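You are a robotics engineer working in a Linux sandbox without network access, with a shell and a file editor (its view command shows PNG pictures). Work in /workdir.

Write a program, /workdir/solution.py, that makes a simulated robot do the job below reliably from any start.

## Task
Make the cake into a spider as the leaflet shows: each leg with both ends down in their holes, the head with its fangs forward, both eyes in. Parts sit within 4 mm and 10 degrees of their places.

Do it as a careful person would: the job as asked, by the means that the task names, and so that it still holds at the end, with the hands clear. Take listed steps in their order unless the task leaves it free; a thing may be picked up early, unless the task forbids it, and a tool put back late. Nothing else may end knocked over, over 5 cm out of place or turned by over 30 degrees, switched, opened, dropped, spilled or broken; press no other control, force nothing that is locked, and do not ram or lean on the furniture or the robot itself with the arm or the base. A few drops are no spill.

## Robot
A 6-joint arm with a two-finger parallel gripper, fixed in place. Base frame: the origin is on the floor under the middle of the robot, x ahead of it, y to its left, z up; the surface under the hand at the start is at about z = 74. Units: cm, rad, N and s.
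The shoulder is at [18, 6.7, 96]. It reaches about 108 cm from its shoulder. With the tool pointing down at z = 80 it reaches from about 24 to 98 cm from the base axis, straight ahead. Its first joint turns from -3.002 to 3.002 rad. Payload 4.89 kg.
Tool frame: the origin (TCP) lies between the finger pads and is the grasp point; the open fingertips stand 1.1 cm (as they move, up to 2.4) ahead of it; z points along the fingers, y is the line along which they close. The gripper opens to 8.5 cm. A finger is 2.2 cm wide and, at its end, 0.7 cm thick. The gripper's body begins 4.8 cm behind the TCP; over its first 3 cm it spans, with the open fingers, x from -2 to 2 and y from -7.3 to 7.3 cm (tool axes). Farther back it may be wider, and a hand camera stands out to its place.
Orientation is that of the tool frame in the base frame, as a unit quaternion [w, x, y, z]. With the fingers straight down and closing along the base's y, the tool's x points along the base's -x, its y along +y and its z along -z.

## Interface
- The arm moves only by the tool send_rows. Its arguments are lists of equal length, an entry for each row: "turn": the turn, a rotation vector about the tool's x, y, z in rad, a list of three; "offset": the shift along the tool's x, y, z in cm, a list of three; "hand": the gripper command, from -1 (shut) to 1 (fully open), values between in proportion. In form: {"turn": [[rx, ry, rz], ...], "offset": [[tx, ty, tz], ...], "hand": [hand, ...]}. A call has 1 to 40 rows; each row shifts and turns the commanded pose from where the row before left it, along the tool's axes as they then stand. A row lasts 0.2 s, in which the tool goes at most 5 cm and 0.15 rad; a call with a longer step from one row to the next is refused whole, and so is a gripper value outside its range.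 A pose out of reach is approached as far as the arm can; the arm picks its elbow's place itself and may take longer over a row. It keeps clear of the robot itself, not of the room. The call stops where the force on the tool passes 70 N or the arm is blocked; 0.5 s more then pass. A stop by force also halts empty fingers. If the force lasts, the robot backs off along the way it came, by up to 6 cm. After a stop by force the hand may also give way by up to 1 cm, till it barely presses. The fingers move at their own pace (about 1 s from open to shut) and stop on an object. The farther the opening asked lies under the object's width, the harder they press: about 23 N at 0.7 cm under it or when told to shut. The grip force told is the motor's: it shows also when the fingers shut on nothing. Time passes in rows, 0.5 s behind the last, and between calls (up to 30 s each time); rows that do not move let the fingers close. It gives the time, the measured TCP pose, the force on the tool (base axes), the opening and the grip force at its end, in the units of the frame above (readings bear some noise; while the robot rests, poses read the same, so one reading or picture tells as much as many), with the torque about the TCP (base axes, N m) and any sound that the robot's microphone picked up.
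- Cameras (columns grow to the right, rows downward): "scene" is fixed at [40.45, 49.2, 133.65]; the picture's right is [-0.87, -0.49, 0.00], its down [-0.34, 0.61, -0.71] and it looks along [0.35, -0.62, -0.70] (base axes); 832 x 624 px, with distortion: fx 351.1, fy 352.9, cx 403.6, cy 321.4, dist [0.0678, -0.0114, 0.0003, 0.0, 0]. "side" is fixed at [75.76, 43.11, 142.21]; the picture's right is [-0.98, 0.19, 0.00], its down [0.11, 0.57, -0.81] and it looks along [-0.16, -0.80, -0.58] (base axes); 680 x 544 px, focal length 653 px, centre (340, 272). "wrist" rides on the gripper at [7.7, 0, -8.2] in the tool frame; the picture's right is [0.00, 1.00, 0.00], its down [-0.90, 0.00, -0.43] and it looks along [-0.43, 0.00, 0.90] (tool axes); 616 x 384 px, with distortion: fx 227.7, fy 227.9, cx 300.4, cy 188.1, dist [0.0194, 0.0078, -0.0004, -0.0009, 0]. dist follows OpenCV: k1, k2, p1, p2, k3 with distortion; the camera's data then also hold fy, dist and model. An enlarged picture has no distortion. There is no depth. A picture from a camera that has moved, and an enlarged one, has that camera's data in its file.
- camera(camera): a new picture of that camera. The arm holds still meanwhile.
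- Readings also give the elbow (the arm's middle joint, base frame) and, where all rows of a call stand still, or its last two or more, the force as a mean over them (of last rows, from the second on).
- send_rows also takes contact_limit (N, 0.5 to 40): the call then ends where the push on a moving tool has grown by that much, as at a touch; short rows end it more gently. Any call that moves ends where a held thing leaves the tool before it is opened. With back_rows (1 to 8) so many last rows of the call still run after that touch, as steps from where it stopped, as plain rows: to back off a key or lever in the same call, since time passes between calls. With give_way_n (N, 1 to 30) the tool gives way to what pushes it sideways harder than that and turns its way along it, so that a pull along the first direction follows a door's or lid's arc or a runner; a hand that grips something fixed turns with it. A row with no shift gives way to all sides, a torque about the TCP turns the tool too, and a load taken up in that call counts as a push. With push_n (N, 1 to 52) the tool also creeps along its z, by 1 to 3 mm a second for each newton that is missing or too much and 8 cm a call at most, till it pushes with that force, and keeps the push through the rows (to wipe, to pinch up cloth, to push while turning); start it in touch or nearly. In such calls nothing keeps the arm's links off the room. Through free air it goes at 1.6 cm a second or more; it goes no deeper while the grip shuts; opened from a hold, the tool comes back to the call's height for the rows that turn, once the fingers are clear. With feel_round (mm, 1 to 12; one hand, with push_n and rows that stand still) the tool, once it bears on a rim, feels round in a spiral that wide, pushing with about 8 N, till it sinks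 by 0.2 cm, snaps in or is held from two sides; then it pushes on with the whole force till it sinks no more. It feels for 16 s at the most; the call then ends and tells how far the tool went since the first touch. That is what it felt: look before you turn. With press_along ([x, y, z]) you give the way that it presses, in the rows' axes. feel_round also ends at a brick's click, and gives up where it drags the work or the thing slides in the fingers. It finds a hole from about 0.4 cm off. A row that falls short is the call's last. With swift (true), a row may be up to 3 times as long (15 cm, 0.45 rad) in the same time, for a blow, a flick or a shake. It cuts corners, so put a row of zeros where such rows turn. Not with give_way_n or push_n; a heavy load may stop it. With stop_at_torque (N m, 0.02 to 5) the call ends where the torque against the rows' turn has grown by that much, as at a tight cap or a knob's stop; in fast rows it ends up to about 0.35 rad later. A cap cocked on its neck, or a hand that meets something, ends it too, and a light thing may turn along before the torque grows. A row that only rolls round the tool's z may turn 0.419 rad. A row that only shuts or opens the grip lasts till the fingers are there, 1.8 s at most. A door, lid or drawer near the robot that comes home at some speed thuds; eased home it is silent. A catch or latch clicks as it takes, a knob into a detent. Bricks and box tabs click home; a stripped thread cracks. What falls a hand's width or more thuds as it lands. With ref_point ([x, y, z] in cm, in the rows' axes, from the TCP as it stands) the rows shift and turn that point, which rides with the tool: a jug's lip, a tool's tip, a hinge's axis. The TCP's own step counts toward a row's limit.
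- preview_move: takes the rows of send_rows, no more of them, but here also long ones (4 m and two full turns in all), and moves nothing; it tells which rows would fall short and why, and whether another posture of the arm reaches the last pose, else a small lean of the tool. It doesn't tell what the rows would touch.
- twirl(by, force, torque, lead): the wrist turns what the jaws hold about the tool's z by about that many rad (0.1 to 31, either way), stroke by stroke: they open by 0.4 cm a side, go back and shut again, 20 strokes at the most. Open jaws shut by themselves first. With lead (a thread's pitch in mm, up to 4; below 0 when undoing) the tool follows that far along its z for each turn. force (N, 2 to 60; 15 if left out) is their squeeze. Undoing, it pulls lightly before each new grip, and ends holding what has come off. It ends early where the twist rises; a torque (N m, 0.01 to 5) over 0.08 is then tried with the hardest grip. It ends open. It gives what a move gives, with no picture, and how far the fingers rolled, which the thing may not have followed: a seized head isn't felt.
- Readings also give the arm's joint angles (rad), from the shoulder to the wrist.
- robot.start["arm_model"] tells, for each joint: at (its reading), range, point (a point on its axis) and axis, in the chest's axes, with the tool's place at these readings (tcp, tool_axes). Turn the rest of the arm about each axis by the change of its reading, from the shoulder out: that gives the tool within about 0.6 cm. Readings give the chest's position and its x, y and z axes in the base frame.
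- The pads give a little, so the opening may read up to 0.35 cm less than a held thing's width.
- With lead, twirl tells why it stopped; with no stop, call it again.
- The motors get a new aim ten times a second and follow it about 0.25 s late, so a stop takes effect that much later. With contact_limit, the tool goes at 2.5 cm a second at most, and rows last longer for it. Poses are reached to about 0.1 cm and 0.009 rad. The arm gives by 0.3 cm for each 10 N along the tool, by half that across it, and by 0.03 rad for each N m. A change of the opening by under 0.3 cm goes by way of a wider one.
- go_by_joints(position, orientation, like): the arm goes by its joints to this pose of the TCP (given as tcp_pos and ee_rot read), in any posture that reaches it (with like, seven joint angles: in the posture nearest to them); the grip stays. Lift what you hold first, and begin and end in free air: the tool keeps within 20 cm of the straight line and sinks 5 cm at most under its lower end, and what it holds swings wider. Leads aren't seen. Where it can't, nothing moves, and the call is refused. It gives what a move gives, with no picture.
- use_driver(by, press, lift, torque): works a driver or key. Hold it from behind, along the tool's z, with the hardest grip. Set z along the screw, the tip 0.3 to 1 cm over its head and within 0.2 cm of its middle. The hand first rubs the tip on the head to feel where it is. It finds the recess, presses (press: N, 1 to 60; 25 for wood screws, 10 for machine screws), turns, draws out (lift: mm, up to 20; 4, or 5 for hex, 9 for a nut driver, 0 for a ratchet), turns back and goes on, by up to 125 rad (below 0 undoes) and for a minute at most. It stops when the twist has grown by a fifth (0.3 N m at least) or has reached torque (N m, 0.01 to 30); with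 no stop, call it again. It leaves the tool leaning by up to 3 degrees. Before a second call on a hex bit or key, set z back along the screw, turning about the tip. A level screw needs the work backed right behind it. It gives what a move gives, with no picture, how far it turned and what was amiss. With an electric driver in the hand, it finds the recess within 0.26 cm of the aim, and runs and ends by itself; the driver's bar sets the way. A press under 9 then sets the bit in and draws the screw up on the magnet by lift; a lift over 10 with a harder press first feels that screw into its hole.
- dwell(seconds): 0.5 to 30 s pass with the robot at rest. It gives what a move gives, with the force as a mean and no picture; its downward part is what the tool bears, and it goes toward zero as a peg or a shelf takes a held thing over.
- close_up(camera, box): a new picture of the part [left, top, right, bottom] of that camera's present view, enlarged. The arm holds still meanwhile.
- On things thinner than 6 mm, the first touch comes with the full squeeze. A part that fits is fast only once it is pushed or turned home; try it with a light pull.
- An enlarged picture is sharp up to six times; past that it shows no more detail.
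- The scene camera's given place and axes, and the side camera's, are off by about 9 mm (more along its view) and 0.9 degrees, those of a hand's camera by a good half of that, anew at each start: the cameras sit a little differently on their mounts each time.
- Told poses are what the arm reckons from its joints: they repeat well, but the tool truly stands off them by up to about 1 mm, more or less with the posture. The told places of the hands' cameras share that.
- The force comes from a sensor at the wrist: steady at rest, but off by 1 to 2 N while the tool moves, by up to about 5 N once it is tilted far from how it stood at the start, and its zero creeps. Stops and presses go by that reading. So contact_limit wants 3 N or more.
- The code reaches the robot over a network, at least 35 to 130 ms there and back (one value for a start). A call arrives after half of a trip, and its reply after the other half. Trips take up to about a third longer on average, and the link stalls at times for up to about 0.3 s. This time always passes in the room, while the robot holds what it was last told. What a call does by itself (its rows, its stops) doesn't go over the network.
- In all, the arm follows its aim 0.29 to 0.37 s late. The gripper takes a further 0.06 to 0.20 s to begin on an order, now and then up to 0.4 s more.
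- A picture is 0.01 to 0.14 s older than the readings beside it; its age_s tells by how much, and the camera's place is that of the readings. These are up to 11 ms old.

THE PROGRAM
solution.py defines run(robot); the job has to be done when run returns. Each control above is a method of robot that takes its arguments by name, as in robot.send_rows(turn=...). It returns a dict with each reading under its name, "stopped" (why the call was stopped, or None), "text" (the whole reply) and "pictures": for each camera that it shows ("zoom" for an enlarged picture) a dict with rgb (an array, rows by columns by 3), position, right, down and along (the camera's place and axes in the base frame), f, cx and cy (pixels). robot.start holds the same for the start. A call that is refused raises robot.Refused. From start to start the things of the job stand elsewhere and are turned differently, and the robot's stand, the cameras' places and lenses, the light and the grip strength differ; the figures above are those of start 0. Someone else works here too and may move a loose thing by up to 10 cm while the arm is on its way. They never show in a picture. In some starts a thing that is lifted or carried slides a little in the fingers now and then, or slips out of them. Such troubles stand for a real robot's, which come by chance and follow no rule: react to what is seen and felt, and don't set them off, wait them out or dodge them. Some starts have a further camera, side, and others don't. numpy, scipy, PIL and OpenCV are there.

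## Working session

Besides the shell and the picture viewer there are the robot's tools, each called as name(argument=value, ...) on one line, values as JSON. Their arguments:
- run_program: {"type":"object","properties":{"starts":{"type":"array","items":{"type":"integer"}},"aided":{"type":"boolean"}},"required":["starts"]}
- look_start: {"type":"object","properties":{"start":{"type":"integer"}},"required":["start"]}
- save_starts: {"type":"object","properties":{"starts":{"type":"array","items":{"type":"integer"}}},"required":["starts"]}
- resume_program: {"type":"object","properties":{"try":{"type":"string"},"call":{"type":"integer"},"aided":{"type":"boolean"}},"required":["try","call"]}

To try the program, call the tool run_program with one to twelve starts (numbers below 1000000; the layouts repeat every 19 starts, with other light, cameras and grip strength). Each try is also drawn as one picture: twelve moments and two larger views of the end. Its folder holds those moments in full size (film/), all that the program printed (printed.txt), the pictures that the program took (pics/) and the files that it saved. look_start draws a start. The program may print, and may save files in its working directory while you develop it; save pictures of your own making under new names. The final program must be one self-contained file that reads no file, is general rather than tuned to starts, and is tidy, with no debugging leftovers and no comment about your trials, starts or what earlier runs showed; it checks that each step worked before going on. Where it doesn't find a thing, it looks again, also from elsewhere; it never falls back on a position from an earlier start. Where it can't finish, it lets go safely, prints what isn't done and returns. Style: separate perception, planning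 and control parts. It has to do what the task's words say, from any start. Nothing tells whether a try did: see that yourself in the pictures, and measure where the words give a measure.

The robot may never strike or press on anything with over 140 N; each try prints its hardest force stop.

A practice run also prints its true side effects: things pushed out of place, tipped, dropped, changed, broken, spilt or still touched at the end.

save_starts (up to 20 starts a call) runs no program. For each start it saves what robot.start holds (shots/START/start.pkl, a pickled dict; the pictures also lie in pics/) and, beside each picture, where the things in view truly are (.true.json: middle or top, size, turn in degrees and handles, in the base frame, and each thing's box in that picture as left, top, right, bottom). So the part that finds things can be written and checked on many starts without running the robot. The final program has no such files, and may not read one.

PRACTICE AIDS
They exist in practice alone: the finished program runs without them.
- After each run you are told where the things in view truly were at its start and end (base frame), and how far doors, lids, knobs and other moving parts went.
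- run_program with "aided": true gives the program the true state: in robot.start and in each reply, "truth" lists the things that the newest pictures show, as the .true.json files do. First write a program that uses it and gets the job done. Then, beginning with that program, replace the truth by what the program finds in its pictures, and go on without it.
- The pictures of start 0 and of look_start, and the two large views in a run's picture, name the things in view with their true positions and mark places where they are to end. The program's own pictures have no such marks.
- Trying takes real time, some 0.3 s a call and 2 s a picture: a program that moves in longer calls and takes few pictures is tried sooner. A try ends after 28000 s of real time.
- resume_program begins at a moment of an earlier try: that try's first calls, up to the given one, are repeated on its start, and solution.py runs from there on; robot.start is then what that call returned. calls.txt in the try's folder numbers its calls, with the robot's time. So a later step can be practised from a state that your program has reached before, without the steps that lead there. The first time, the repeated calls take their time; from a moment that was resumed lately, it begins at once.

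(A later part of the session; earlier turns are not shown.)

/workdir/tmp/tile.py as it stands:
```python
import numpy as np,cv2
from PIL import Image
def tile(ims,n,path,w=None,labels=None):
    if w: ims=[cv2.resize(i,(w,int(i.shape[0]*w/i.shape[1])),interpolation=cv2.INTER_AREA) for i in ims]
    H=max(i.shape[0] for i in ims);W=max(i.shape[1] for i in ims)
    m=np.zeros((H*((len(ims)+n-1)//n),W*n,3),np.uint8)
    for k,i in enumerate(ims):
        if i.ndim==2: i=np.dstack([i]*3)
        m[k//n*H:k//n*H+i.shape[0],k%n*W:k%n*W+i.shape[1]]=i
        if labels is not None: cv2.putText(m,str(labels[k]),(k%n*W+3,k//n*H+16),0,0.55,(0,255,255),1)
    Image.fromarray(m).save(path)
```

```bash
cd /workdir && cat dev/lib.py dev/trace.py dev/t_plan.py dev/x_grip8.py; ls runs; ls runs/009_start2 | head -30
```

```text
import sys,glob,pickle,json,time,os
sys.path.insert(0,'/workdir/tmp')
from tile import tile
def load_src(names=None):
    return ''.join(open(f).read() for f in sorted(glob.glob('/workdir/src/*.py')))
exec(compile(load_src(),'/workdir/tmp/_src.py','exec'))
open('/workdir/tmp/_src.py','w').write(load_src())
np.set_printoptions(suppress=True,linewidth=200,precision=3)
def tool_of(r):
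    q=r['ee_rot']; return Pose(r['tcp_pos'],Rotation.from_quat([*q[1:],q[0]]).as_matrix())
def truths(s):
    out=[]
    for f in sorted(glob.glob(f'/workdir/shots/{s}/pics/*.true.json')):
        d=json.load(open(f)); d=d if isinstance(d,list) else d.get('things',d)
        for t in d:
            if not any(o['name']==t['name'] and o['centre']==t['centre'] for o in out): out.append(t)
    return out
def draw(view,things,k=2,reach=.2,blockers=()):
    im=cv2.resize(view.rgb,None,fx=k,fy=k,interpolation=cv2.INTER_CUBIC)
    for t in things:
        P,N,o=measure_edges(t,view,reach,blockers)
        for q,d in zip(view.project(P),o):
            c=(255,0,0) if np.isnan(d) else (0,255,255) if abs(d)<.05+.6/view.scale(t.pose.p) else (255,0,255)
            cv2.circle(im,tuple(np.round(((q+.5)*k-.5)*8).astype(int)),10,c,-1,cv2.LINE_AA,3)
    return im
DATA={int(f.split('start')[1].split('/')[0]):f for f in glob.glob('/workdir/runs/00[78]_start*/data.pkl')}
def load(s,cal=True):
    d=pickle.load(open(DATA[s],'rb')); m=Mount(); V={}
    for l in d['log']: V.setdefault(l['tag'],[]).append(View(l['pic'],m,Pose(*l['tool']),l['opening']))
    board=None
    if cal:
        (m.error.p,m.error.R),bp=pickle.load(open(f'/workdir/tmp/cal{s}.pkl','rb')); board=Thing(BOARD,Pose(*bp))
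    return V,d['truth'],m,board
def dimfit(make,par,cases,reaches,free,blockers=lambda c:(),sd=.3):
    """cases: list of dict(pose,views,spread,mount_spread); make(par)->shape"""
    for reach in reaches:
        H=np.eye(len(free))/sd**2; g=np.zeros(len(free)); res=[]
        for c in cases:
            th=Thing(make(par),c['pose']); c['q']=fit(th,c['views'],c['spread'],[reach],blockers(c),c.get('ms')); c['pose']=th.pose
            A=[];B=[];D=[]
            for v in c['views']:
                eye=th.pose.inverse()@v.pose.p
                allp=lambda sh: th.pose@np.vstack([e.points for e in sh.edges(eye) if reach<=e.reach])
                P0=allp(th.shape); P,N,o=measure_edges(th,v,reach,blockers(c))
                if not len(P): continue
                idx=np.argmin(norm(P[:,None]-P0[None]),1); ok=~np.isnan(o)
                J=[]
                for k in free:
                    P1=allp(make({**par,k:par[k]+1e-4})); J.append(np.clip(((P1-P0)[idx]*N).sum(1)/1e-4,-20,20) if len(P1)==len(P0) else np.zeros(len(P)))
                A.append(np.array(J).T[ok]); B.append(np.hstack([leverage(th.pose,P,N),-leverage(v.pose,P,N)])[ok]); D.append(o[ok])
            A,B,D=np.vstack(A),np.vstack(B),np.concatenate(D); w=1/(1+(D/(reach*.3))**2)/.08**2
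            S=np.diag(np.concatenate([c['spread'],c.get('ms') or [1e-6]*6])**-2.)
            K=np.linalg.inv((B.T*w)@B+S); AB=(A.T*w)@B
            H+=(A.T*w)@A-AB@K@AB.T; g+=(A.T*w)@D-AB@K@((B.T*w)@D); res.append(np.median(abs(D)))
        st=np.linalg.solve(H,g); par={**par,**{k:par[k]+d for k,d in zip(free,st)}}
        print(reach,round(np.mean(res),4),np.round(np.mean([c['q'] for c in cases]),3))
    print({k:(round(float(par[k]),3),round(float(e),3)) for k,e in zip(free,np.sqrt(np.diag(np.linalg.inv(H))))})
    return par
def true_legs(T):
    out=[]
    for t in T:
        if 'chocolate leg' in t['name']:
            L=LONG_LEG if 'long' in t['name'] else SHORT_LEG; y=np.radians(t['yaw'])
            out.append(Thing(L,Pose.upright(np.array(t['centre'])*[1,1,0]+(-L.hip[0]-L.span/2)*bearing(y)+(80.2-L.hip[2])*Z,y)))
    return out
def wire(view,solids,im=None,k=2,col=(0,255,255)):
    if im is None: im=cv2.resize(view.rgb,None,fx=k,fy=k,interpolation=cv2.INTER_CUBIC)
    for s in solids:
        C=np.array(list(product((-1,1),repeat=3))); u=(view.project(s.pose@(C*(s.half+[s.radius,s.radius,0]+s.fillet)))+.5)*k
        for i,j in combinations(range(8),2):
            if (C[i]!=C[j]).sum()==1: cv2.line(im,tuple(np.int32(u[i]*8)),tuple(np.int32(u[j]*8)),col,1,cv2.LINE_AA,3)
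    return im
from PIL import Image
SHAPES={s.name:s for s in (BOARD,HEAD,EYE,STAND,SHORT_LEG,LONG_LEG)}
class Run:
    def __init__(s,name):
        s.dir=glob.glob(f'/workdir/runs/{name}')[0]; s.log=pickle.load(open(s.dir+'/log.pkl','rb')); s.files=sorted(glob.glob(s.dir+'/pics/*_zoom.png'),key=lambda f:int(os.path.basename(f).split('_')[0]))
        s.mount=Mount(); m=[f for f in s.log['fits'] if f['who']=='begin']; s.mount.error=Pose(*(m or s.log['fits'])[-1]['mount']); s.fits=s.log['fits']
    def view(s,i):
        d=s.log['views'][i]; v=View({**d['pic'],'rgb':np.array(Image.open(s.files[i]).convert('RGB'))},s.mount,Pose(*d['tool']),d['opening']); v.tool=Pose(*d['tool']); v.truth=d['truth']; v.opening=d['opening']; return v
    def thing(s,f,key='pose'): return Thing(SHAPES[f['shape']],Pose(*f[key]),f['squash'])
    def blockers(s,f): return [Solid(Pose(p,R),h,r,fl) for p,R,h,r,fl in f['blockers']]
    def show(s,i,k=1):
        v=s.view(i); im=cv2.resize(v.rgb,None,fx=k,fy=k,interpolation=cv2.INTER_CUBIC); base=im.copy()
        for f in s.fits:
            if i in f['views'] and f['who']!='spot_stand':
                d=draw(v,[s.thing(f)],k,f['reaches'][-1],s.blockers(f)); m=(d!=base).any(2); im[m]=d[m]
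        return im
    def sheet(s,idx,path='/workdir/tmp/a.png',n=3,k=1,marks=True,w=None):
        tile([s.show(i,k) if marks else s.view(i).rgb for i in idx],n,path,w=w,labels=idx)

# ---- dev tracing
import pickle, time, sys
LOG=dict(views=[],fits=[],sends=[]); TR={'truth':[],'t':0}
_look=HandCamera.look
def look(self,target,radius):
    rb=self.robot
    class R:
        def close_up(s,**k):
            r=rb.close_up(**k); TR['truth']=r.get('truth',[]); TR['pic']={k:v for k,v in r['pictures']['zoom'].items() if k!='rgb'}; return r
    self.robot=R()
    try: v=_look(self,target,radius)
    finally: self.robot=rb
    v.index=len(LOG['views']); v.truth=TR['truth']
    LOG['views'].append(dict(pic=TR['pic'],tool=(self.arm.tool.p,self.arm.tool.R),opening=self.arm.opening,truth=TR['truth'],call=len(LOG['sends'])+len(LOG['views'])+1,who=sys._getframe(1).f_code.co_name))
    return v
HandCamera.look=look
_fit=fit
def fit(thing,views,spread,reaches,blockers=(),mount_spread=None):
    p0=thing.pose; q=_fit(thing,views,spread,reaches,blockers,mount_spread); who=sys._getframe(1).f_code.co_name
    if who not in('recognise',):
        m=views[0].mount.error
        LOG['fits'].append(dict(who=who,shape=thing.shape.name,views=[getattr(v,'index',-1) for v in views],prior=(p0.p,p0.R),pose=(thing.pose.p,thing.pose.R),squash=thing.squash,q=q,spread=spread,reaches=reaches,mount=(m.p,m.R),blockers=[(b.pose.p,b.pose.R,b.half,b.radius,b.fillet) for b in blockers]))
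        d=p0.step_to(thing.pose)
        NOTE(f"  fit {who} {thing.shape.name} v{getattr(views[0],'index',-1)} q={q:.2f} d={np.round(d[:3],2)} r={np.round(np.degrees(d[3:]),1)}")
    return q
LINES=[]
def NOTE(s): LINES.append(s)
_send=Arm.send
def send(self,steps,**o):
    rb=self.robot
    class R:
        def send_rows(s,**k):
            r=rb.send_rows(**k); TR['t']=r['t']; TR['f']=r['ft_force']; LOG['sends'].append(dict(t=r['t'],tcp=r['tcp_pos'],f=r['ft_force'],stopped=r['stopped'],opening=r['opening'],squeeze=r['finger_force'],text=r['text'] if 'sound' in r['text'] or 'heard' in r['text'] else ''))
            if r['stopped']: NOTE(f"  STOP call {len(LOG['sends'])+len(LOG['views'])} {r['stopped'][:90]} f={r['ft_force']} sq={r['finger_force']}")
            if r.get('sound'): NOTE(f"  SOUND {r['sound']}")
            return r
    self.robot=R()
    try: return _send(self,steps,**o)
    finally: self.robot=rb
Arm.send=send
def wrap(cls,name,fmt):
    f=getattr(cls,name)
    def g(self,*a,**k):
        r=f(self,*a,**k); NOTE(fmt(self,r,*a,**k)); return r
    setattr(cls,name,g)
wrap(Arm,'creep',lambda s,r,goal,*a:f"  creep{a} left={np.round(s.tool.p-goal.p,2)} rot={np.degrees(norm(s.tool.step_to(goal)[3:])):.1f} f={TR['f']} sq={s.squeeze}")
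wrap(Arm,'set_opening',lambda s,r,o:f"  opening {o:.2f} -> {s.opening} sq={s.squeeze} f={TR.get('f')}")
wrap(Lookout,'survey',lambda s,r:"survey: "+'; '.join(f"{p.shape.name} {np.round(p.pose.p,1)} t{np.degrees(p.pose.tilt):.0f}" for p in s.scene.loose)+f" stand={s.scene.stand is not None}")
wrap(Lookout,'inspect',lambda s,r,p:f"inspect: {p.shape.name} {np.round(p.pose.p,2)} t{np.degrees(p.pose.tilt):.0f}")
_tr=Fitter.transfer
def transfer(self,part,seat,plan):
    NOTE(f"== {seat.label} t={TR['t']} call={len(LOG['sends'])+len(LOG['views'])} from {np.round(part.pose.p,1)} lean={np.degrees(angle_between(plan.hold.tool.R[:,2],-Z)):.0f} clear={plan.clearance:.2f} drop={plan.spin.p[2]}")
    return _tr(self,part,seat,plan)
Fitter.transfer=transfer
_print=print
def print(*a): NOTE('PRINT '+' '.join(map(str,a))); _print(*a)
_run=run
def run(robot):
    np.set_printoptions(suppress=True,linewidth=200)
    try: _run(robot)
    finally:
        NOTE(f"end t={TR['t']} cpu={time.process_time():.0f}")
        open('trace.txt','w').write('\n'.join(LINES)+'\n'); pickle.dump(LOG,open('log.pkl','wb'))
exec(open('/workdir/dev/lib.py').read())
rec=pickle.load(open('tmp/rec.pkl','rb'))
for s in sorted(DATA):
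    V,T,m,b=load(s); vs=V['board'][:1]+V['survey']; K=Kinematics(pickle.load(open(f'shots/{s}/start.pkl','rb')))
    tg=[v.pose.p+v.ray(v.size/2)*(78-v.pose.p[2])/v.ray(v.size/2)[2] for v in vs]
    sc=Scene(b); t0=time.time(); sc.take_stock(vs,tg,[]); out=[f'{len(sc.loose)} {len(sc.blocks)} {sc.stand is not None} {time.time()-t0:.1f}s']
    for (s2,k),pr in rec.items():
        if s2==s:
            p=min([p for p in sc.loose],key=lambda p:norm(p.pose.p-pr[0])); p.pose=Pose(*pr)
    for seat in sc.seats:
        part=max([p for p in sc.loose if p.shape is seat.shape],key=lambda p:round(p.pose.tilt,0)-norm(p.pose.p-sc.place(seat).p)/100); t0=time.time()
        tr=plan_transfer(K,sc,part,sc.place(seat)); dt=time.time()-t0
        if tr is None: out.append('NONE')
        else:
            a=part.pose@tr.hold.tool; c=sc.place(seat)@tr.spin@tr.hold.tool; d=lambda t:round(np.degrees(angle_between(t.R[:,2],-Z)))
            out.append(f"{d(a)}/{d(c)}"+(f"h{np.degrees(c.heading-b.pose.heading)%360:.0f}" if seat.shape in(HEAD,EYE) else '')+f":{tr.clearance:.2f}c{tr.hold.cost:.1f}"+(f'({dt:.1f}s)' if dt>.5 else ''))
        sc.loose.remove(part); part.pose=sc.place(seat); sc.fitted[seat.label]=part
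    print(s,*out)

def run(robot):
    arm=Arm(robot); lk=Lookout(robot,arm); sc=lk.begin(); lk.survey(); T=[0]; out=[]
    def rows(hands):
        n=len(hands); r=robot.send_rows(offset=[[0,0,0]]*n,turn=[[0,0,0]]*n,hand=[min(1,2*h/8.52-1) for h in hands]); t0=T[0]; T[0]=r['t']; arm.read(r); arm.asked=hands[-1]
        return r['opening'],r['finger_force'],round(r['t']-t0,1),r['ft_force'][2],r['stopped']
    def bias(w):
        r=rows([w]); return f"{100*(r[0]-w):.0f}"+"'"*(r[2]>1.55)
    def force(n=4): return np.mean([rows([arm.asked])[1] for _ in range(n)])
    for name,pre in (('plain',[2.66]),('small',[2.66,2.5,2.66]),('half',[3.1,2.66]),('full',[8.52,2.66]),('shut',[0,2.66]),('d.6',[2.17]),('d.35',[1.92]),('d.2',[1.77]),('up',[1.2]),('plain',[2.66])):
        s=name+': '
        for k in range(8):
            b=[bias(w) for w in pre]; s+=b[-1]+'>'+bias(1.57+.004*k)+' '
        out.append(s)
    for part in [p for p in sc.loose if not isinstance(p.shape,LegShape)]:
        try:
            lk.inspect(part)
            if part.pose.tilt>.1: continue
            hold=plan_transfer(arm.kinematics,sc,part,Pose.upright(sc.board.pose.p+8*Z,sc.board.pose.heading)).hold; W=hold.width
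            arm.set_opening(W+1); arm.travel(backed_off(part.pose@hold.tool,6)); lk.confirm(part); g=part.pose@hold.tool
            arm.creep(backed_off(g,2),.5,4); arm.creep(g,.3,4); s=f'{part.shape.name} bite {hold.tool.p}: '
            for u in ((-.05,0,.03,.06,.09,.09,.09,.12,.12,.12,.15,.15) if part.shape is EYE else (-.05,0,.05,.09,.09,.13,.18,.18,.23,.28,.28)):
                b=bias(W+1); r=rows([W-u]); s+=f"{u}:b{b} {r[0]}/{force():.2f}/{r[2]}{'!'*bool(r[4])}; "
            z0=robot.dwell(seconds=1)['ft_force']; arm.send([[0,0,-.3,0,0,0]]*3+arm.REST); z1=robot.dwell(seconds=1)['ft_force']; f=force(); arm.send([[0,0,.3,0,0,0]]*3+arm.REST)
            rows([W+1]); arm.move(backed_off(g,1)); z2=robot.dwell(seconds=1)['ft_force']; out.append(s+f' weigh {z0} {z1} {z2} {f:.2f}'); arm.move(backed_off(g,6))
        except (Trouble,AttributeError) as t: out.append(str(t))
    open('grip.txt','w').write('\n'.join(out))
002_start0
003_start0
004_start3
005_start3
006_start2
007_start0
008_start10
008_start11
008_start13
008_start14
008_start16
008_start17
008_start18
008_start3
008_start4
008_start5
008_start7
008_start9
009_start1
009_start2
010_start2
011_start1
011_start2
011_start6
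011_start8
012_start2
013_start1
013_start10
013_start13
013_start14
013_start2
013_start5
013_start6
013_start9
014_start5
014_start9
015_start5
015_start9
016_start5
016_start9
017_start5
018_start2
018_start5
calls.txt
film
film.png
log.pkl
pics
printed.txt
solution.py
trace.txt
```

View /workdir/start0/pics/000_scene.png

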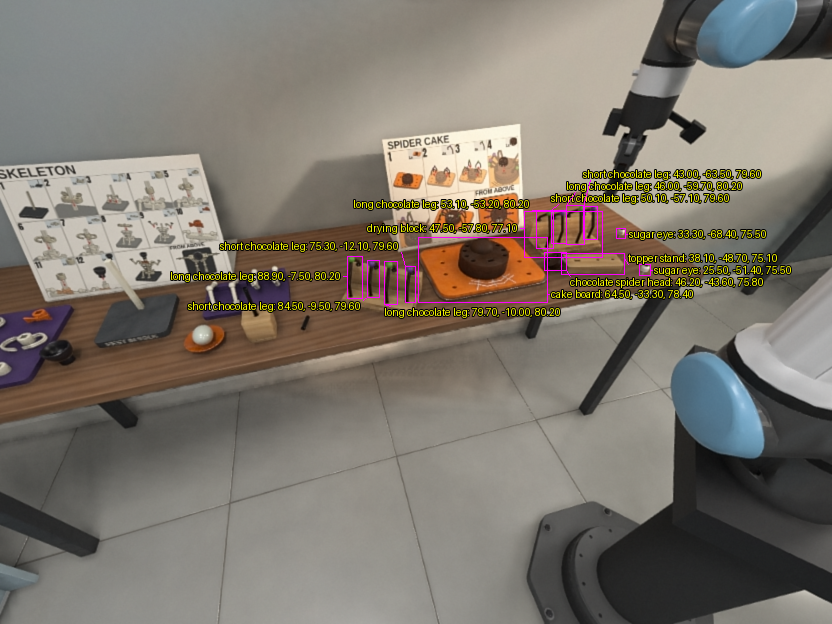

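View /workdir/runs/009_start2/film.png

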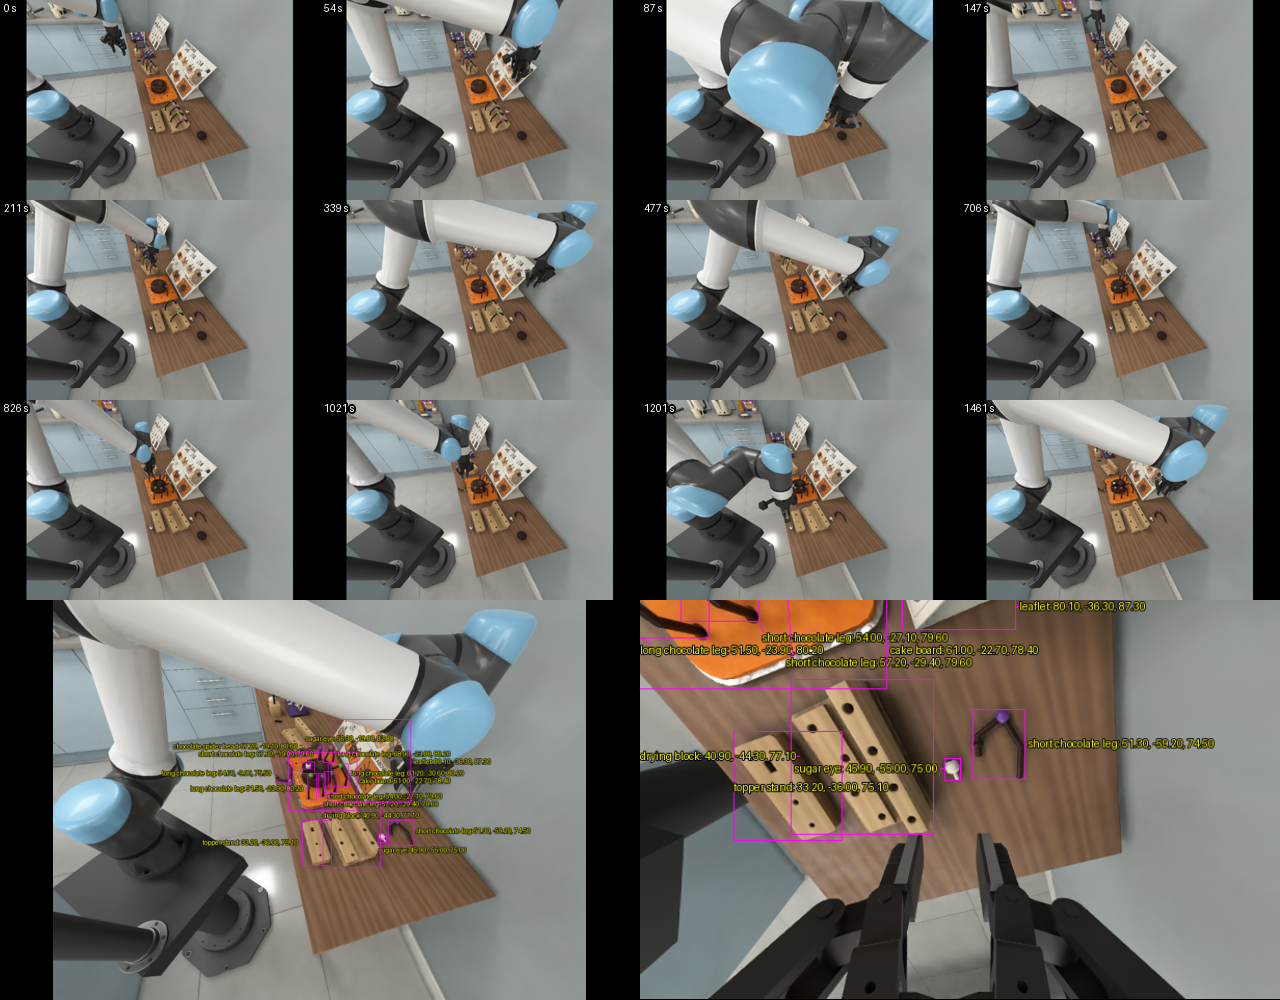

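```bash
cd /workdir && head -70 runs/009_start1/trace.txt; cat runs/009_start1/printed.txt; cat runs/009_start2/printed.txt
```

```text
  fit find_board cake board v0 q=0.94 d=[ 0.28 -0.   -0.04] r=[0.  0.  0.7]
  fit begin cake board v0 q=0.98 d=[ 0.04 -0.41 -0.01] r=[-0.   0.   0.3]
  fit spot_stand topper stand v6 q=1.00 d=[-0.1  -0.03 -0.01] r=[0. 0. 1.]
survey: short leg [ 46.8 -59.5  83.7] t0; short leg [ 40.4 -66.6  83.7] t0; short leg [84.9 -8.8 83.7] t0; short leg [ 77.4 -14.7  83.7] t0; long leg [ 43.  -62.5  84.8] t0; long leg [ 49.4 -55.3  84.8] t0; long leg [ 80.6 -11.   84.8] t0; long leg [88.2 -5.1 84.8] t0; head [ 25.2 -50.6  76.2] t50; eye [ 37.  -75.9  76.1] t0; eye [ 33.1 -40.5  76.1] t0 stand=True
== rear left short leg t=46.0 call=26 from [ 46.8 -59.5  83.7] lean=0 clear=0.45 drop=0.0
  opening 2.66 -> 2.6 sq=0.0 f=[-0.7, -0.8, 1.1]
  fit confirm short leg v13 q=0.80 d=[ 0.06  0.01 -0.  ] r=[0.2 0.  0.1]
  creep(0.5, 4) left=[-0.02  0.02  0.01] rot=0.2 f=[0.0, 0.1, 0.4] sq=0.0
  creep(0.3, 4) left=[-0.05  0.03 -0.05] rot=0.2 f=[-0.7, -0.5, 0.3] sq=0.1
  opening 2.06 -> 2.0 sq=0.0 f=[-0.6, -0.7, 0.5]
  opening 1.28 -> 1.4 sq=3.5 f=[-0.7, -0.3, 0.3]
  fit fit_in_hand short leg v14 q=0.97 d=[ 0.03 -0.02 -0.  ] r=[-0.3  0.3  0.2]
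  fit watch_place cake board v14 q=1.00 d=[-0.    0.04  0.  ] r=[ 0.  0. -0.]
  creep(0.5, 4) left=[-0.01  0.01 -0.  ] rot=0.5 f=[0.5, -0.4, 0.5] sq=2.6
  fit fit_in_hand short leg v15 q=0.91 d=[-0.    0.02  0.  ] r=[ 0.2  0.  -0.3]
  fit watch_place cake board v15 q=0.99 d=[0.01 0.01 0.  ] r=[ 0. -0. -0.]
  creep(0.2, 4) left=[0.02 0.05 0.04] rot=0.4 f=[-0.2, -0.9, 0.7] sq=2.8
  STOP call 40 stopped in row 10: the force on the tool changed by as much as was asked; the commanded po f=[0.5, -0.3, 0.9] sq=3.0
  creep(0.2, 3.0) left=[-0.04 -0.03  0.08] rot=0.4 f=[0.5, -0.3, 0.9] sq=3.0
  fit fit_in_hand short leg v16 q=0.82 d=[ 0.04 -0.01 -0.  ] r=[-0.4  0.4  0.5]
  opening 2.66 -> 2.65 sq=0.0 f=[0.6, -0.3, 0.2]
== front left short leg t=84.7 call=43 from [ 40.4 -66.6  83.7] lean=0 clear=0.41 drop=0.0
  opening 2.66 -> 2.65 sq=0.0 f=[-0.1, 0.1, -0.4]
  fit confirm short leg v17 q=0.84 d=[0.03 0.01 0.  ] r=[0.3 0.  0.4]
  creep(0.5, 4) left=[-0.01  0.06  0.  ] rot=0.3 f=[0.5, 0.1, 0.1] sq=0.0
  creep(0.3, 4) left=[ 0.02 -0.05 -0.05] rot=0.4 f=[0.0, 0.1, 0.8] sq=0.0
  opening 2.06 -> 2.05 sq=0.0 f=[0.0, 0.2, 0.3]
  opening 1.28 -> 1.45 sq=3.6 f=[0.1, -0.1, 0.6]
  fit fit_in_hand short leg v18 q=0.96 d=[ 0.04  0.01 -0.  ] r=[-0.6  0.4  0.2]
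  fit watch_place cake board v18 q=0.88 d=[ 0.01  0.01 -0.  ] r=[-0.  0. -0.]
  creep(0.5, 4) left=[-0.02 -0.03  0.03] rot=0.5 f=[0.7, 0.1, 0.4] sq=3.3
  fit fit_in_hand short leg v19 q=0.95 d=[-0.   -0.01  0.  ] r=[-0.1 -0.   0.3]
  fit watch_place cake board v19 q=0.93 d=[0.01 0.01 0.  ] r=[ 0. -0.  0.]
  creep(0.2, 4) left=[-0.    0.1  -0.01] rot=0.4 f=[-0.1, 0.3, 0.0] sq=3.5
  STOP call 56 stopped in row 10: the force on the tool changed by as much as was asked; the commanded po f=[0.3, 0.0, 0.5] sq=4.2
  creep(0.2, 3.0) left=[ 0.01 -0.04  0.06] rot=0.4 f=[0.3, 0.0, 0.5] sq=4.2
  fit fit_in_hand short leg v20 q=0.88 d=[0.   0.01 0.  ] r=[ 0.2  0.2 -0.2]
  opening 2.66 -> 2.65 sq=0.0 f=[-0.3, 0.0, 0.2]
== rear right short leg t=118.5 call=59 from [ 77.4 -14.7  83.7] lean=0 clear=0.45 drop=0.0
  opening 2.66 -> 2.65 sq=0.1 f=[0.1, 0.0, 0.0]
  fit confirm short leg v21 q=0.82 d=[0.02 0.04 0.  ] r=[0.  0.  0.2]
  creep(0.5, 4) left=[-0.05 -0.06  0.01] rot=0.3 f=[0.1, 0.3, -0.3] sq=0.0
  creep(0.3, 4) left=[ 0.03 -0.04 -0.04] rot=0.3 f=[-0.1, -0.5, 0.4] sq=0.1
  opening 2.06 -> 2.05 sq=0.0 f=[0.0, -0.2, 0.1]
  opening 1.28 -> 1.45 sq=2.6 f=[0.1, -0.4, 0.6]
  fit fit_in_hand short leg v22 q=0.92 d=[-0.08 -0.05  0.01] r=[-0.2  0.3  0.6]
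  fit watch_place cake board v22 q=1.00 d=[-0.03  0.03  0.  ] r=[-0. -0. -0.]
  creep(0.5, 4) left=[0.03 0.01 0.01] rot=0.4 f=[0.0, -0.1, -0.8] sq=3.5
  fit fit_in_hand short leg v23 q=0.81 d=[0.01 0.   0.  ] r=[ 0.1 -0.1 -0.1]
  fit watch_place cake board v23 q=1.00 d=[0.   0.01 0.  ] r=[-0. -0.  0.]
  creep(0.2, 4) left=[0.03 0.05 0.07] rot=0.4 f=[-0.1, 0.0, -0.4] sq=2.6
  STOP call 72 stopped in row 10: the force on the tool changed by as much as was asked; the commanded po f=[0.1, -0.7, 0.2] sq=3.2
  creep(0.2, 3.0) left=[-0.08  0.03  0.05] rot=0.1 f=[0.1, -0.7, 0.2] sq=3.2
  fit fit_in_hand short leg v24 q=0.77 d=[ 0.02 -0.01  0.  ] r=[-0.2  0.3  0.4]
  opening 2.66 -> 2.67 sq=0.0 f=[-0.1, 0.1, 0.0]
== front right short leg t=151.8 call=75 from [84.9 -8.8 83.7] lean=0 clear=0.41 drop=0.0
  opening 2.66 -> 2.67 sq=0.0 f=[-0.3, -0.6, -0.1]
  fit confirm short leg v25 q=0.83 d=[-0.01 -0.    0.  ] r=[-0.4  0.  -1.6]
  creep(0.5, 4) left=[-0.02  0.   -0.04] rot=0.3 f=[0.6, 0.0, 0.1] sq=0.1
  creep(0.3, 4) left=[-0.02  0.01 -0.03] rot=0.3 f=[0.3, -0.5, -0.1] sq=0.1
  opening 2.06 -> 2.08 sq=0.0 f=[-0.3, -0.2, 0.1]
  opening 1.28 -> 1.45 sq=3.7 f=[-0.4, 0.0, 0.1]
  fit fit_in_hand short leg v26 q=0.92 d=[-0.06 -0.05  0.01] r=[ 0.4  0.1 -0.7]
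  fit watch_place cake board v26 q=0.88 d=[-0.04  0.02 -0.01] r=[ 0. -0.  0.]
  creep(0.5, 4) left=[ 0.   -0.06 -0.05] rot=0.4 f=[0.1, 0.0, -0.2] sq=3.8
  fit fit_in_hand short leg v27 q=0.85 d=[-0.    0.03  0.  ] r=[ 0. -0. -0.]
  fit watch_place cake board v27 q=0.88 d=[ 0.03  0.01 -0.  ] r=[ 0. -0. -0.]
  creep(0.2, 4) left=[0.02 0.09 0.03] rot=0.3 f=[0.6, -0.7, 0.2] sq=3.1
  creep(0.2, 3.0) left=[ 0.04 -0.05  0.08] rot=0.3 f=[-0.1, 0.1, 1.6] sq=2.9
  fit fit_in_hand short leg v28 q=0.81 d=[-0.02  0.02  0.  ] r=[ 0.5  0.5 -0.1]
head: the arm was stopped (stopped in row 3: the held thing left the tool; the commanded pose is now the measured one)
head: no head where it was seen
head: the head slipped out of the fingers
head: no head to take
head: no head to take
Not done: head, left eye, right eye
rear left short leg: the arm was stopped (stopped in row 8: the held thing left the tool; the commanded pose is now the measured one)
rear left short leg: the short leg is no longer where it was
rear left short leg: the fingers missed the short leg
rear right short leg: no short leg to take
front right short leg: no short leg to take
front right short leg: no short leg to take
front right short leg: no short leg to take
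front right short leg: no short leg to take
front right short leg: no short leg to take
front right long leg: the long leg is not seen in the fingers
front right long leg: the long leg is not seen in the fingers
front right long leg: no long leg to take
front right long leg: no long leg to take
front right long leg: no long leg to take
left eye: no eye where it was seen
right eye: no eye to take
right eye: no eye to take
right eye: no eye to take
right eye: no eye to take
right eye: no eye to take
Not done: front right short leg, front right long leg, right eye
```

```bash
cd /workdir && sed -n 1,40p runs/009_start2/trace.txt | cut -c1-220; grep -n -B14 -A12 "held thing left" runs/009_start1/trace.txt | cut -c1-220; sed -n 28,40p runs/009_start2/calls.txt | cut -c1-200; grep -l "held thing left" runs/*/printed.txt runs/*/*.txt | sort -u
```

```text
  fit find_board cake board v0 q=1.00 d=[ 0.21 -0.08  0.  ] r=[0.  0.  1.1]
  fit begin cake board v0 q=0.98 d=[ 0.46 -0.12  0.07] r=[ 0.   0.1 -0.2]
  fit spot_stand topper stand v6 q=1.00 d=[-0.18  0.02  0.02] r=[-0.   0.   1.1]
survey: short leg [ 36.8 -50.3  83.8] t0; short leg [77.3 -5.9 83.8] t0; short leg [ 43.1 -43.1  83.8] t0; short leg [82.5  2.1 83.8] t0; long leg [ 39.3 -46.1  84.9] t0; long leg [ 45.6 -38.9  84.9] t0; long leg [79.2 -
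== rear left short leg t=46.4 call=26 from [ 43.1 -43.1  83.8] lean=0 clear=0.45 drop=0.0
  opening 2.66 -> 2.72 sq=0.0 f=[-0.4, -0.1, -0.1]
  fit confirm short leg v13 q=0.84 d=[ 0.01 -0.06 -0.  ] r=[-0.2  0.   0.1]
  creep(0.5, 4) left=[-0.02 -0.06  0.02] rot=0.3 f=[0.1, 0.3, 0.1] sq=0.1
  creep(0.3, 4) left=[ 0.05  0.01 -0.05] rot=0.3 f=[-0.2, -0.3, 0.5] sq=0.1
  opening 2.06 -> 2.11 sq=0.0 f=[-0.1, 0.1, 0.5]
  STOP call 33 stopped in row 2: the held thing left the tool; the commanded pose is now the measured one f=[0.0, -0.3, 0.5] sq=3.4
  opening 1.28 -> 1.48 sq=3.4 f=[0.0, -0.3, 0.5]
  STOP call 34 stopped in row 8: the held thing left the tool; the commanded pose is now the measured one f=[0.5, -0.1, 0.0] sq=0.1
PRINT rear left short leg: the arm was stopped (stopped in row 8: the held thing left the tool; the commanded pose is now the measured one)
  opening 2.66 -> 2.65 sq=0.1 f=[0.2, -0.1, -0.2]
  fit spot_stand topper stand v14 q=1.00 d=[-0.21 -0.01  0.  ] r=[0.  0.  0.9]
survey: short leg [ 36.8 -50.3  83.8] t0; short leg [77.3 -6.  83.8] t0; short leg [82.6  2.1 83.8] t0; short leg [ 43.  -43.   83.8] t0; long leg [ 45.6 -38.9  84.9] t0; long leg [ 39.3 -46.2  84.9] t0; long leg [79.2 -
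== rear left short leg t=92.6 call=50 from [ 43.  -43.   83.8] lean=0 clear=0.45 drop=0.0
  opening 2.66 -> 2.65 sq=0.1 f=[-0.2, 0.2, -0.3]
  fit confirm short leg v21 q=0.49 d=[-0.01  0.   -0.  ] r=[ 0.1 -0.   0.2]
PRINT rear left short leg: the short leg is no longer where it was
  fit spot_stand topper stand v22 q=1.00 d=[ 0.02 -0.18  0.01] r=[0. 0. 1.]
survey: short leg [77.3 -6.  83.8] t0; short leg [ 36.8 -50.3  83.8] t0; short leg [82.6  2.1 83.8] t0; short leg [ 43.  -43.1  83.8] t0; long leg [ 39.3 -46.1  84.9] t0; long leg [ 45.6 -38.9  84.9] t0; long leg [79.2 -
== rear left short leg t=124.2 call=67 from [ 43.  -43.1  83.8] lean=0 clear=0.45 drop=0.0
  opening 2.66 -> 2.65 sq=0.2 f=[-0.6, -0.1, -0.4]
  fit confirm short leg v29 q=0.57 d=[ 0.04 -0.02 -0.  ] r=[ 0.2 -0.  -0.1]
  creep(0.5, 4) left=[-0.05 -0.01 -0.06] rot=0.2 f=[0.2, 0.1, 0.4] sq=0.0
  creep(0.3, 4) left=[-0.01  0.03  0.02] rot=0.4 f=[-0.1, -0.2, 0.6] sq=0.0
  opening 2.06 -> 2.04 sq=0.0 f=[0.1, 0.0, 0.1]
  opening 1.28 -> 1.27 sq=0.9 f=[0.4, -0.3, 0.3]
PRINT rear left short leg: the fingers missed the short leg
  fit spot_stand topper stand v30 q=1.00 d=[ 0.03 -0.19  0.02] r=[-0.  0.  1.]
survey: short leg [ 36.8 -50.4  83.8] t0; short leg [77.4 -6.  83.8] t0; long leg [ 39.3 -46.2  84.9] t0; long leg [ 46.3 -38.1  84.8] t8; long leg [79.2 -1.4 84.9] t0; long leg [84.5  6.6 84.9] t0; head [ 37.1 -63.3  76
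== rear left short leg t=163.6 call=88 from [ 36.8 -50.4  83.8] lean=0 clear=0.45 drop=0.0
  opening 2.66 -> 2.67 sq=0.2 f=[-0.2, -0.4, 0.1]
  fit confirm short leg v37 q=0.83 d=[ 0.01 -0.06  0.  ] r=[-0.1  0.   0.1]
  creep(0.5, 4) left=[-0.   -0.09 -0.06] rot=0.2 f=[0.3, -0.2, 0.7] sq=0.0
  creep(0.3, 4) left=[-0.02 -0.01 -0.  ] rot=0.2 f=[0.7, 0.0, 0.7] sq=0.0
  opening 2.06 -> 2.09 sq=0.1 f=[0.5, 0.3, 0.5]
  opening 1.28 -> 1.44 sq=2.7 f=[0.6, 0.1, 0.6]
146-  fit review short leg v48 q=0.85 d=[-0.06 -0.04  0.06] r=[-0.2  0.   0.2]
147-  fit review short leg v48 q=0.86 d=[-0.11  0.02 -0.01] r=[-0.3 -0.3 -0.3]
148-  fit review long leg v48 q=0.96 d=[-0.06 -0.02 -0.06] r=[-0.3  0.2 -0.1]
149-  fit review long leg v48 q=0.96 d=[-0.08 -0.02 -0.02] r=[ 0.1  0.1 -0.3]
150-  fit review long leg v48 q=0.91 d=[-0.08 -0.07 -0.03] r=[0.4 0.2 0. ]
151-  fit review long leg v48 q=0.94 d=[-0.09  0.04 -0.01] r=[-0.  -0.4 -0.4]
152-inspect: head [ 24.61 -49.9   76.65] t0
153-== head t=370.1 call=174 from [ 24.6 -49.9  76.6] lean=0 clear=0.45 drop=0.0
154-  opening 5.94 -> 5.95 sq=0.0 f=[0.7, 0.0, -0.5]
155-  fit confirm head v54 q=0.91 d=[ 0.02 -0.02  0.01] r=[ 0.1 -0.  -0.1]
156-  creep(0.5, 4) left=[ 0.01 -0.08  0.  ] rot=0.3 f=[-0.2, -0.9, -0.1] sq=0.1
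157-  creep(0.3, 4) left=[-0.04  0.02 -0.1 ] rot=0.3 f=[0.3, -0.1, 0.2] sq=0.0
158-  opening 5.34 -> 5.35 sq=0.0 f=[0.3, -0.3, 0.3]
159-  opening 4.56 -> 4.65 sq=1.6 f=[0.3, -0.4, 0.7]
160:  STOP call 182 stopped in row 3: the held thing left the tool; the commanded pose is now the measured one f=[0.3, -0.8, 0.2] sq=4.5
161:PRINT head: the arm was stopped (stopped in row 3: the held thing left the tool; the commanded pose is now the measured one)
162-  opening 5.94 -> 5.95 sq=0.0 f=[0.0, -0.5, -0.2]
163-  fit spot_stand topper stand v55 q=1.00 d=[-0.1  -0.03 -0.01] r=[0. 0. 1.]
164-survey: head [ 74.6 -48.   80.4] t6; eye [ 37.  -75.9  76.1] t0; eye [ 78.  -17.6  80.1] t108 stand=True
165-PRINT head: no head where it was seen
166-  fit spot_stand topper stand v65 q=1.00 d=[-0.1  -0.03 -0.01] r=[-0. -0.  1.]
167-survey: head [ 24.7 -50.1  76.1] t77; eye [ 37.1 -75.9  76.1] t0; eye [ 33.1 -40.5  76.1] t0 stand=True
168-inspect: head [ 24.58 -49.92  76.65] t0
169-== head t=480.7 call=227 from [ 24.6 -49.9  76.6] lean=0 clear=0.45 drop=0.0
170-  opening 5.94 -> 5.95 sq=0.1 f=[-0.2, -0.7, 0.0]
171-  fit confirm head v75 q=0.92 d=[0.   0.   0.01] r=[ 0.1 -0.   0.1]
172-  creep(0.5, 4) left=[ 0.03 -0.05  0.  ] rot=0.2 f=[0.5, -0.5, -0.1] sq=0.1
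173-  creep(0.3, 4) left=[ 0.01 -0.04 -0.01] rot=0.4 f=[0.3, -0.5, 0.7] sq=0.0
28 56.0 s send_rows
29 56.1 s close_up
30 59.1 s send_rows
31 61.6 s send_rows
32 63.0 s send_rows
33 65.0 s send_rows
34 67.2 s send_rows
35 68.7 s send_rows
36 71.1 s send_rows
37 76.5 s send_rows
38 76.6 s close_up
39 78.9 s send_rows
40 79.0 s close_up
runs/006_start2/printed.txt
runs/009_start1/printed.txt
runs/009_start1/trace.txt
runs/009_start2/printed.txt
runs/009_start2/trace.txt
runs/010_start2/printed.txt
```

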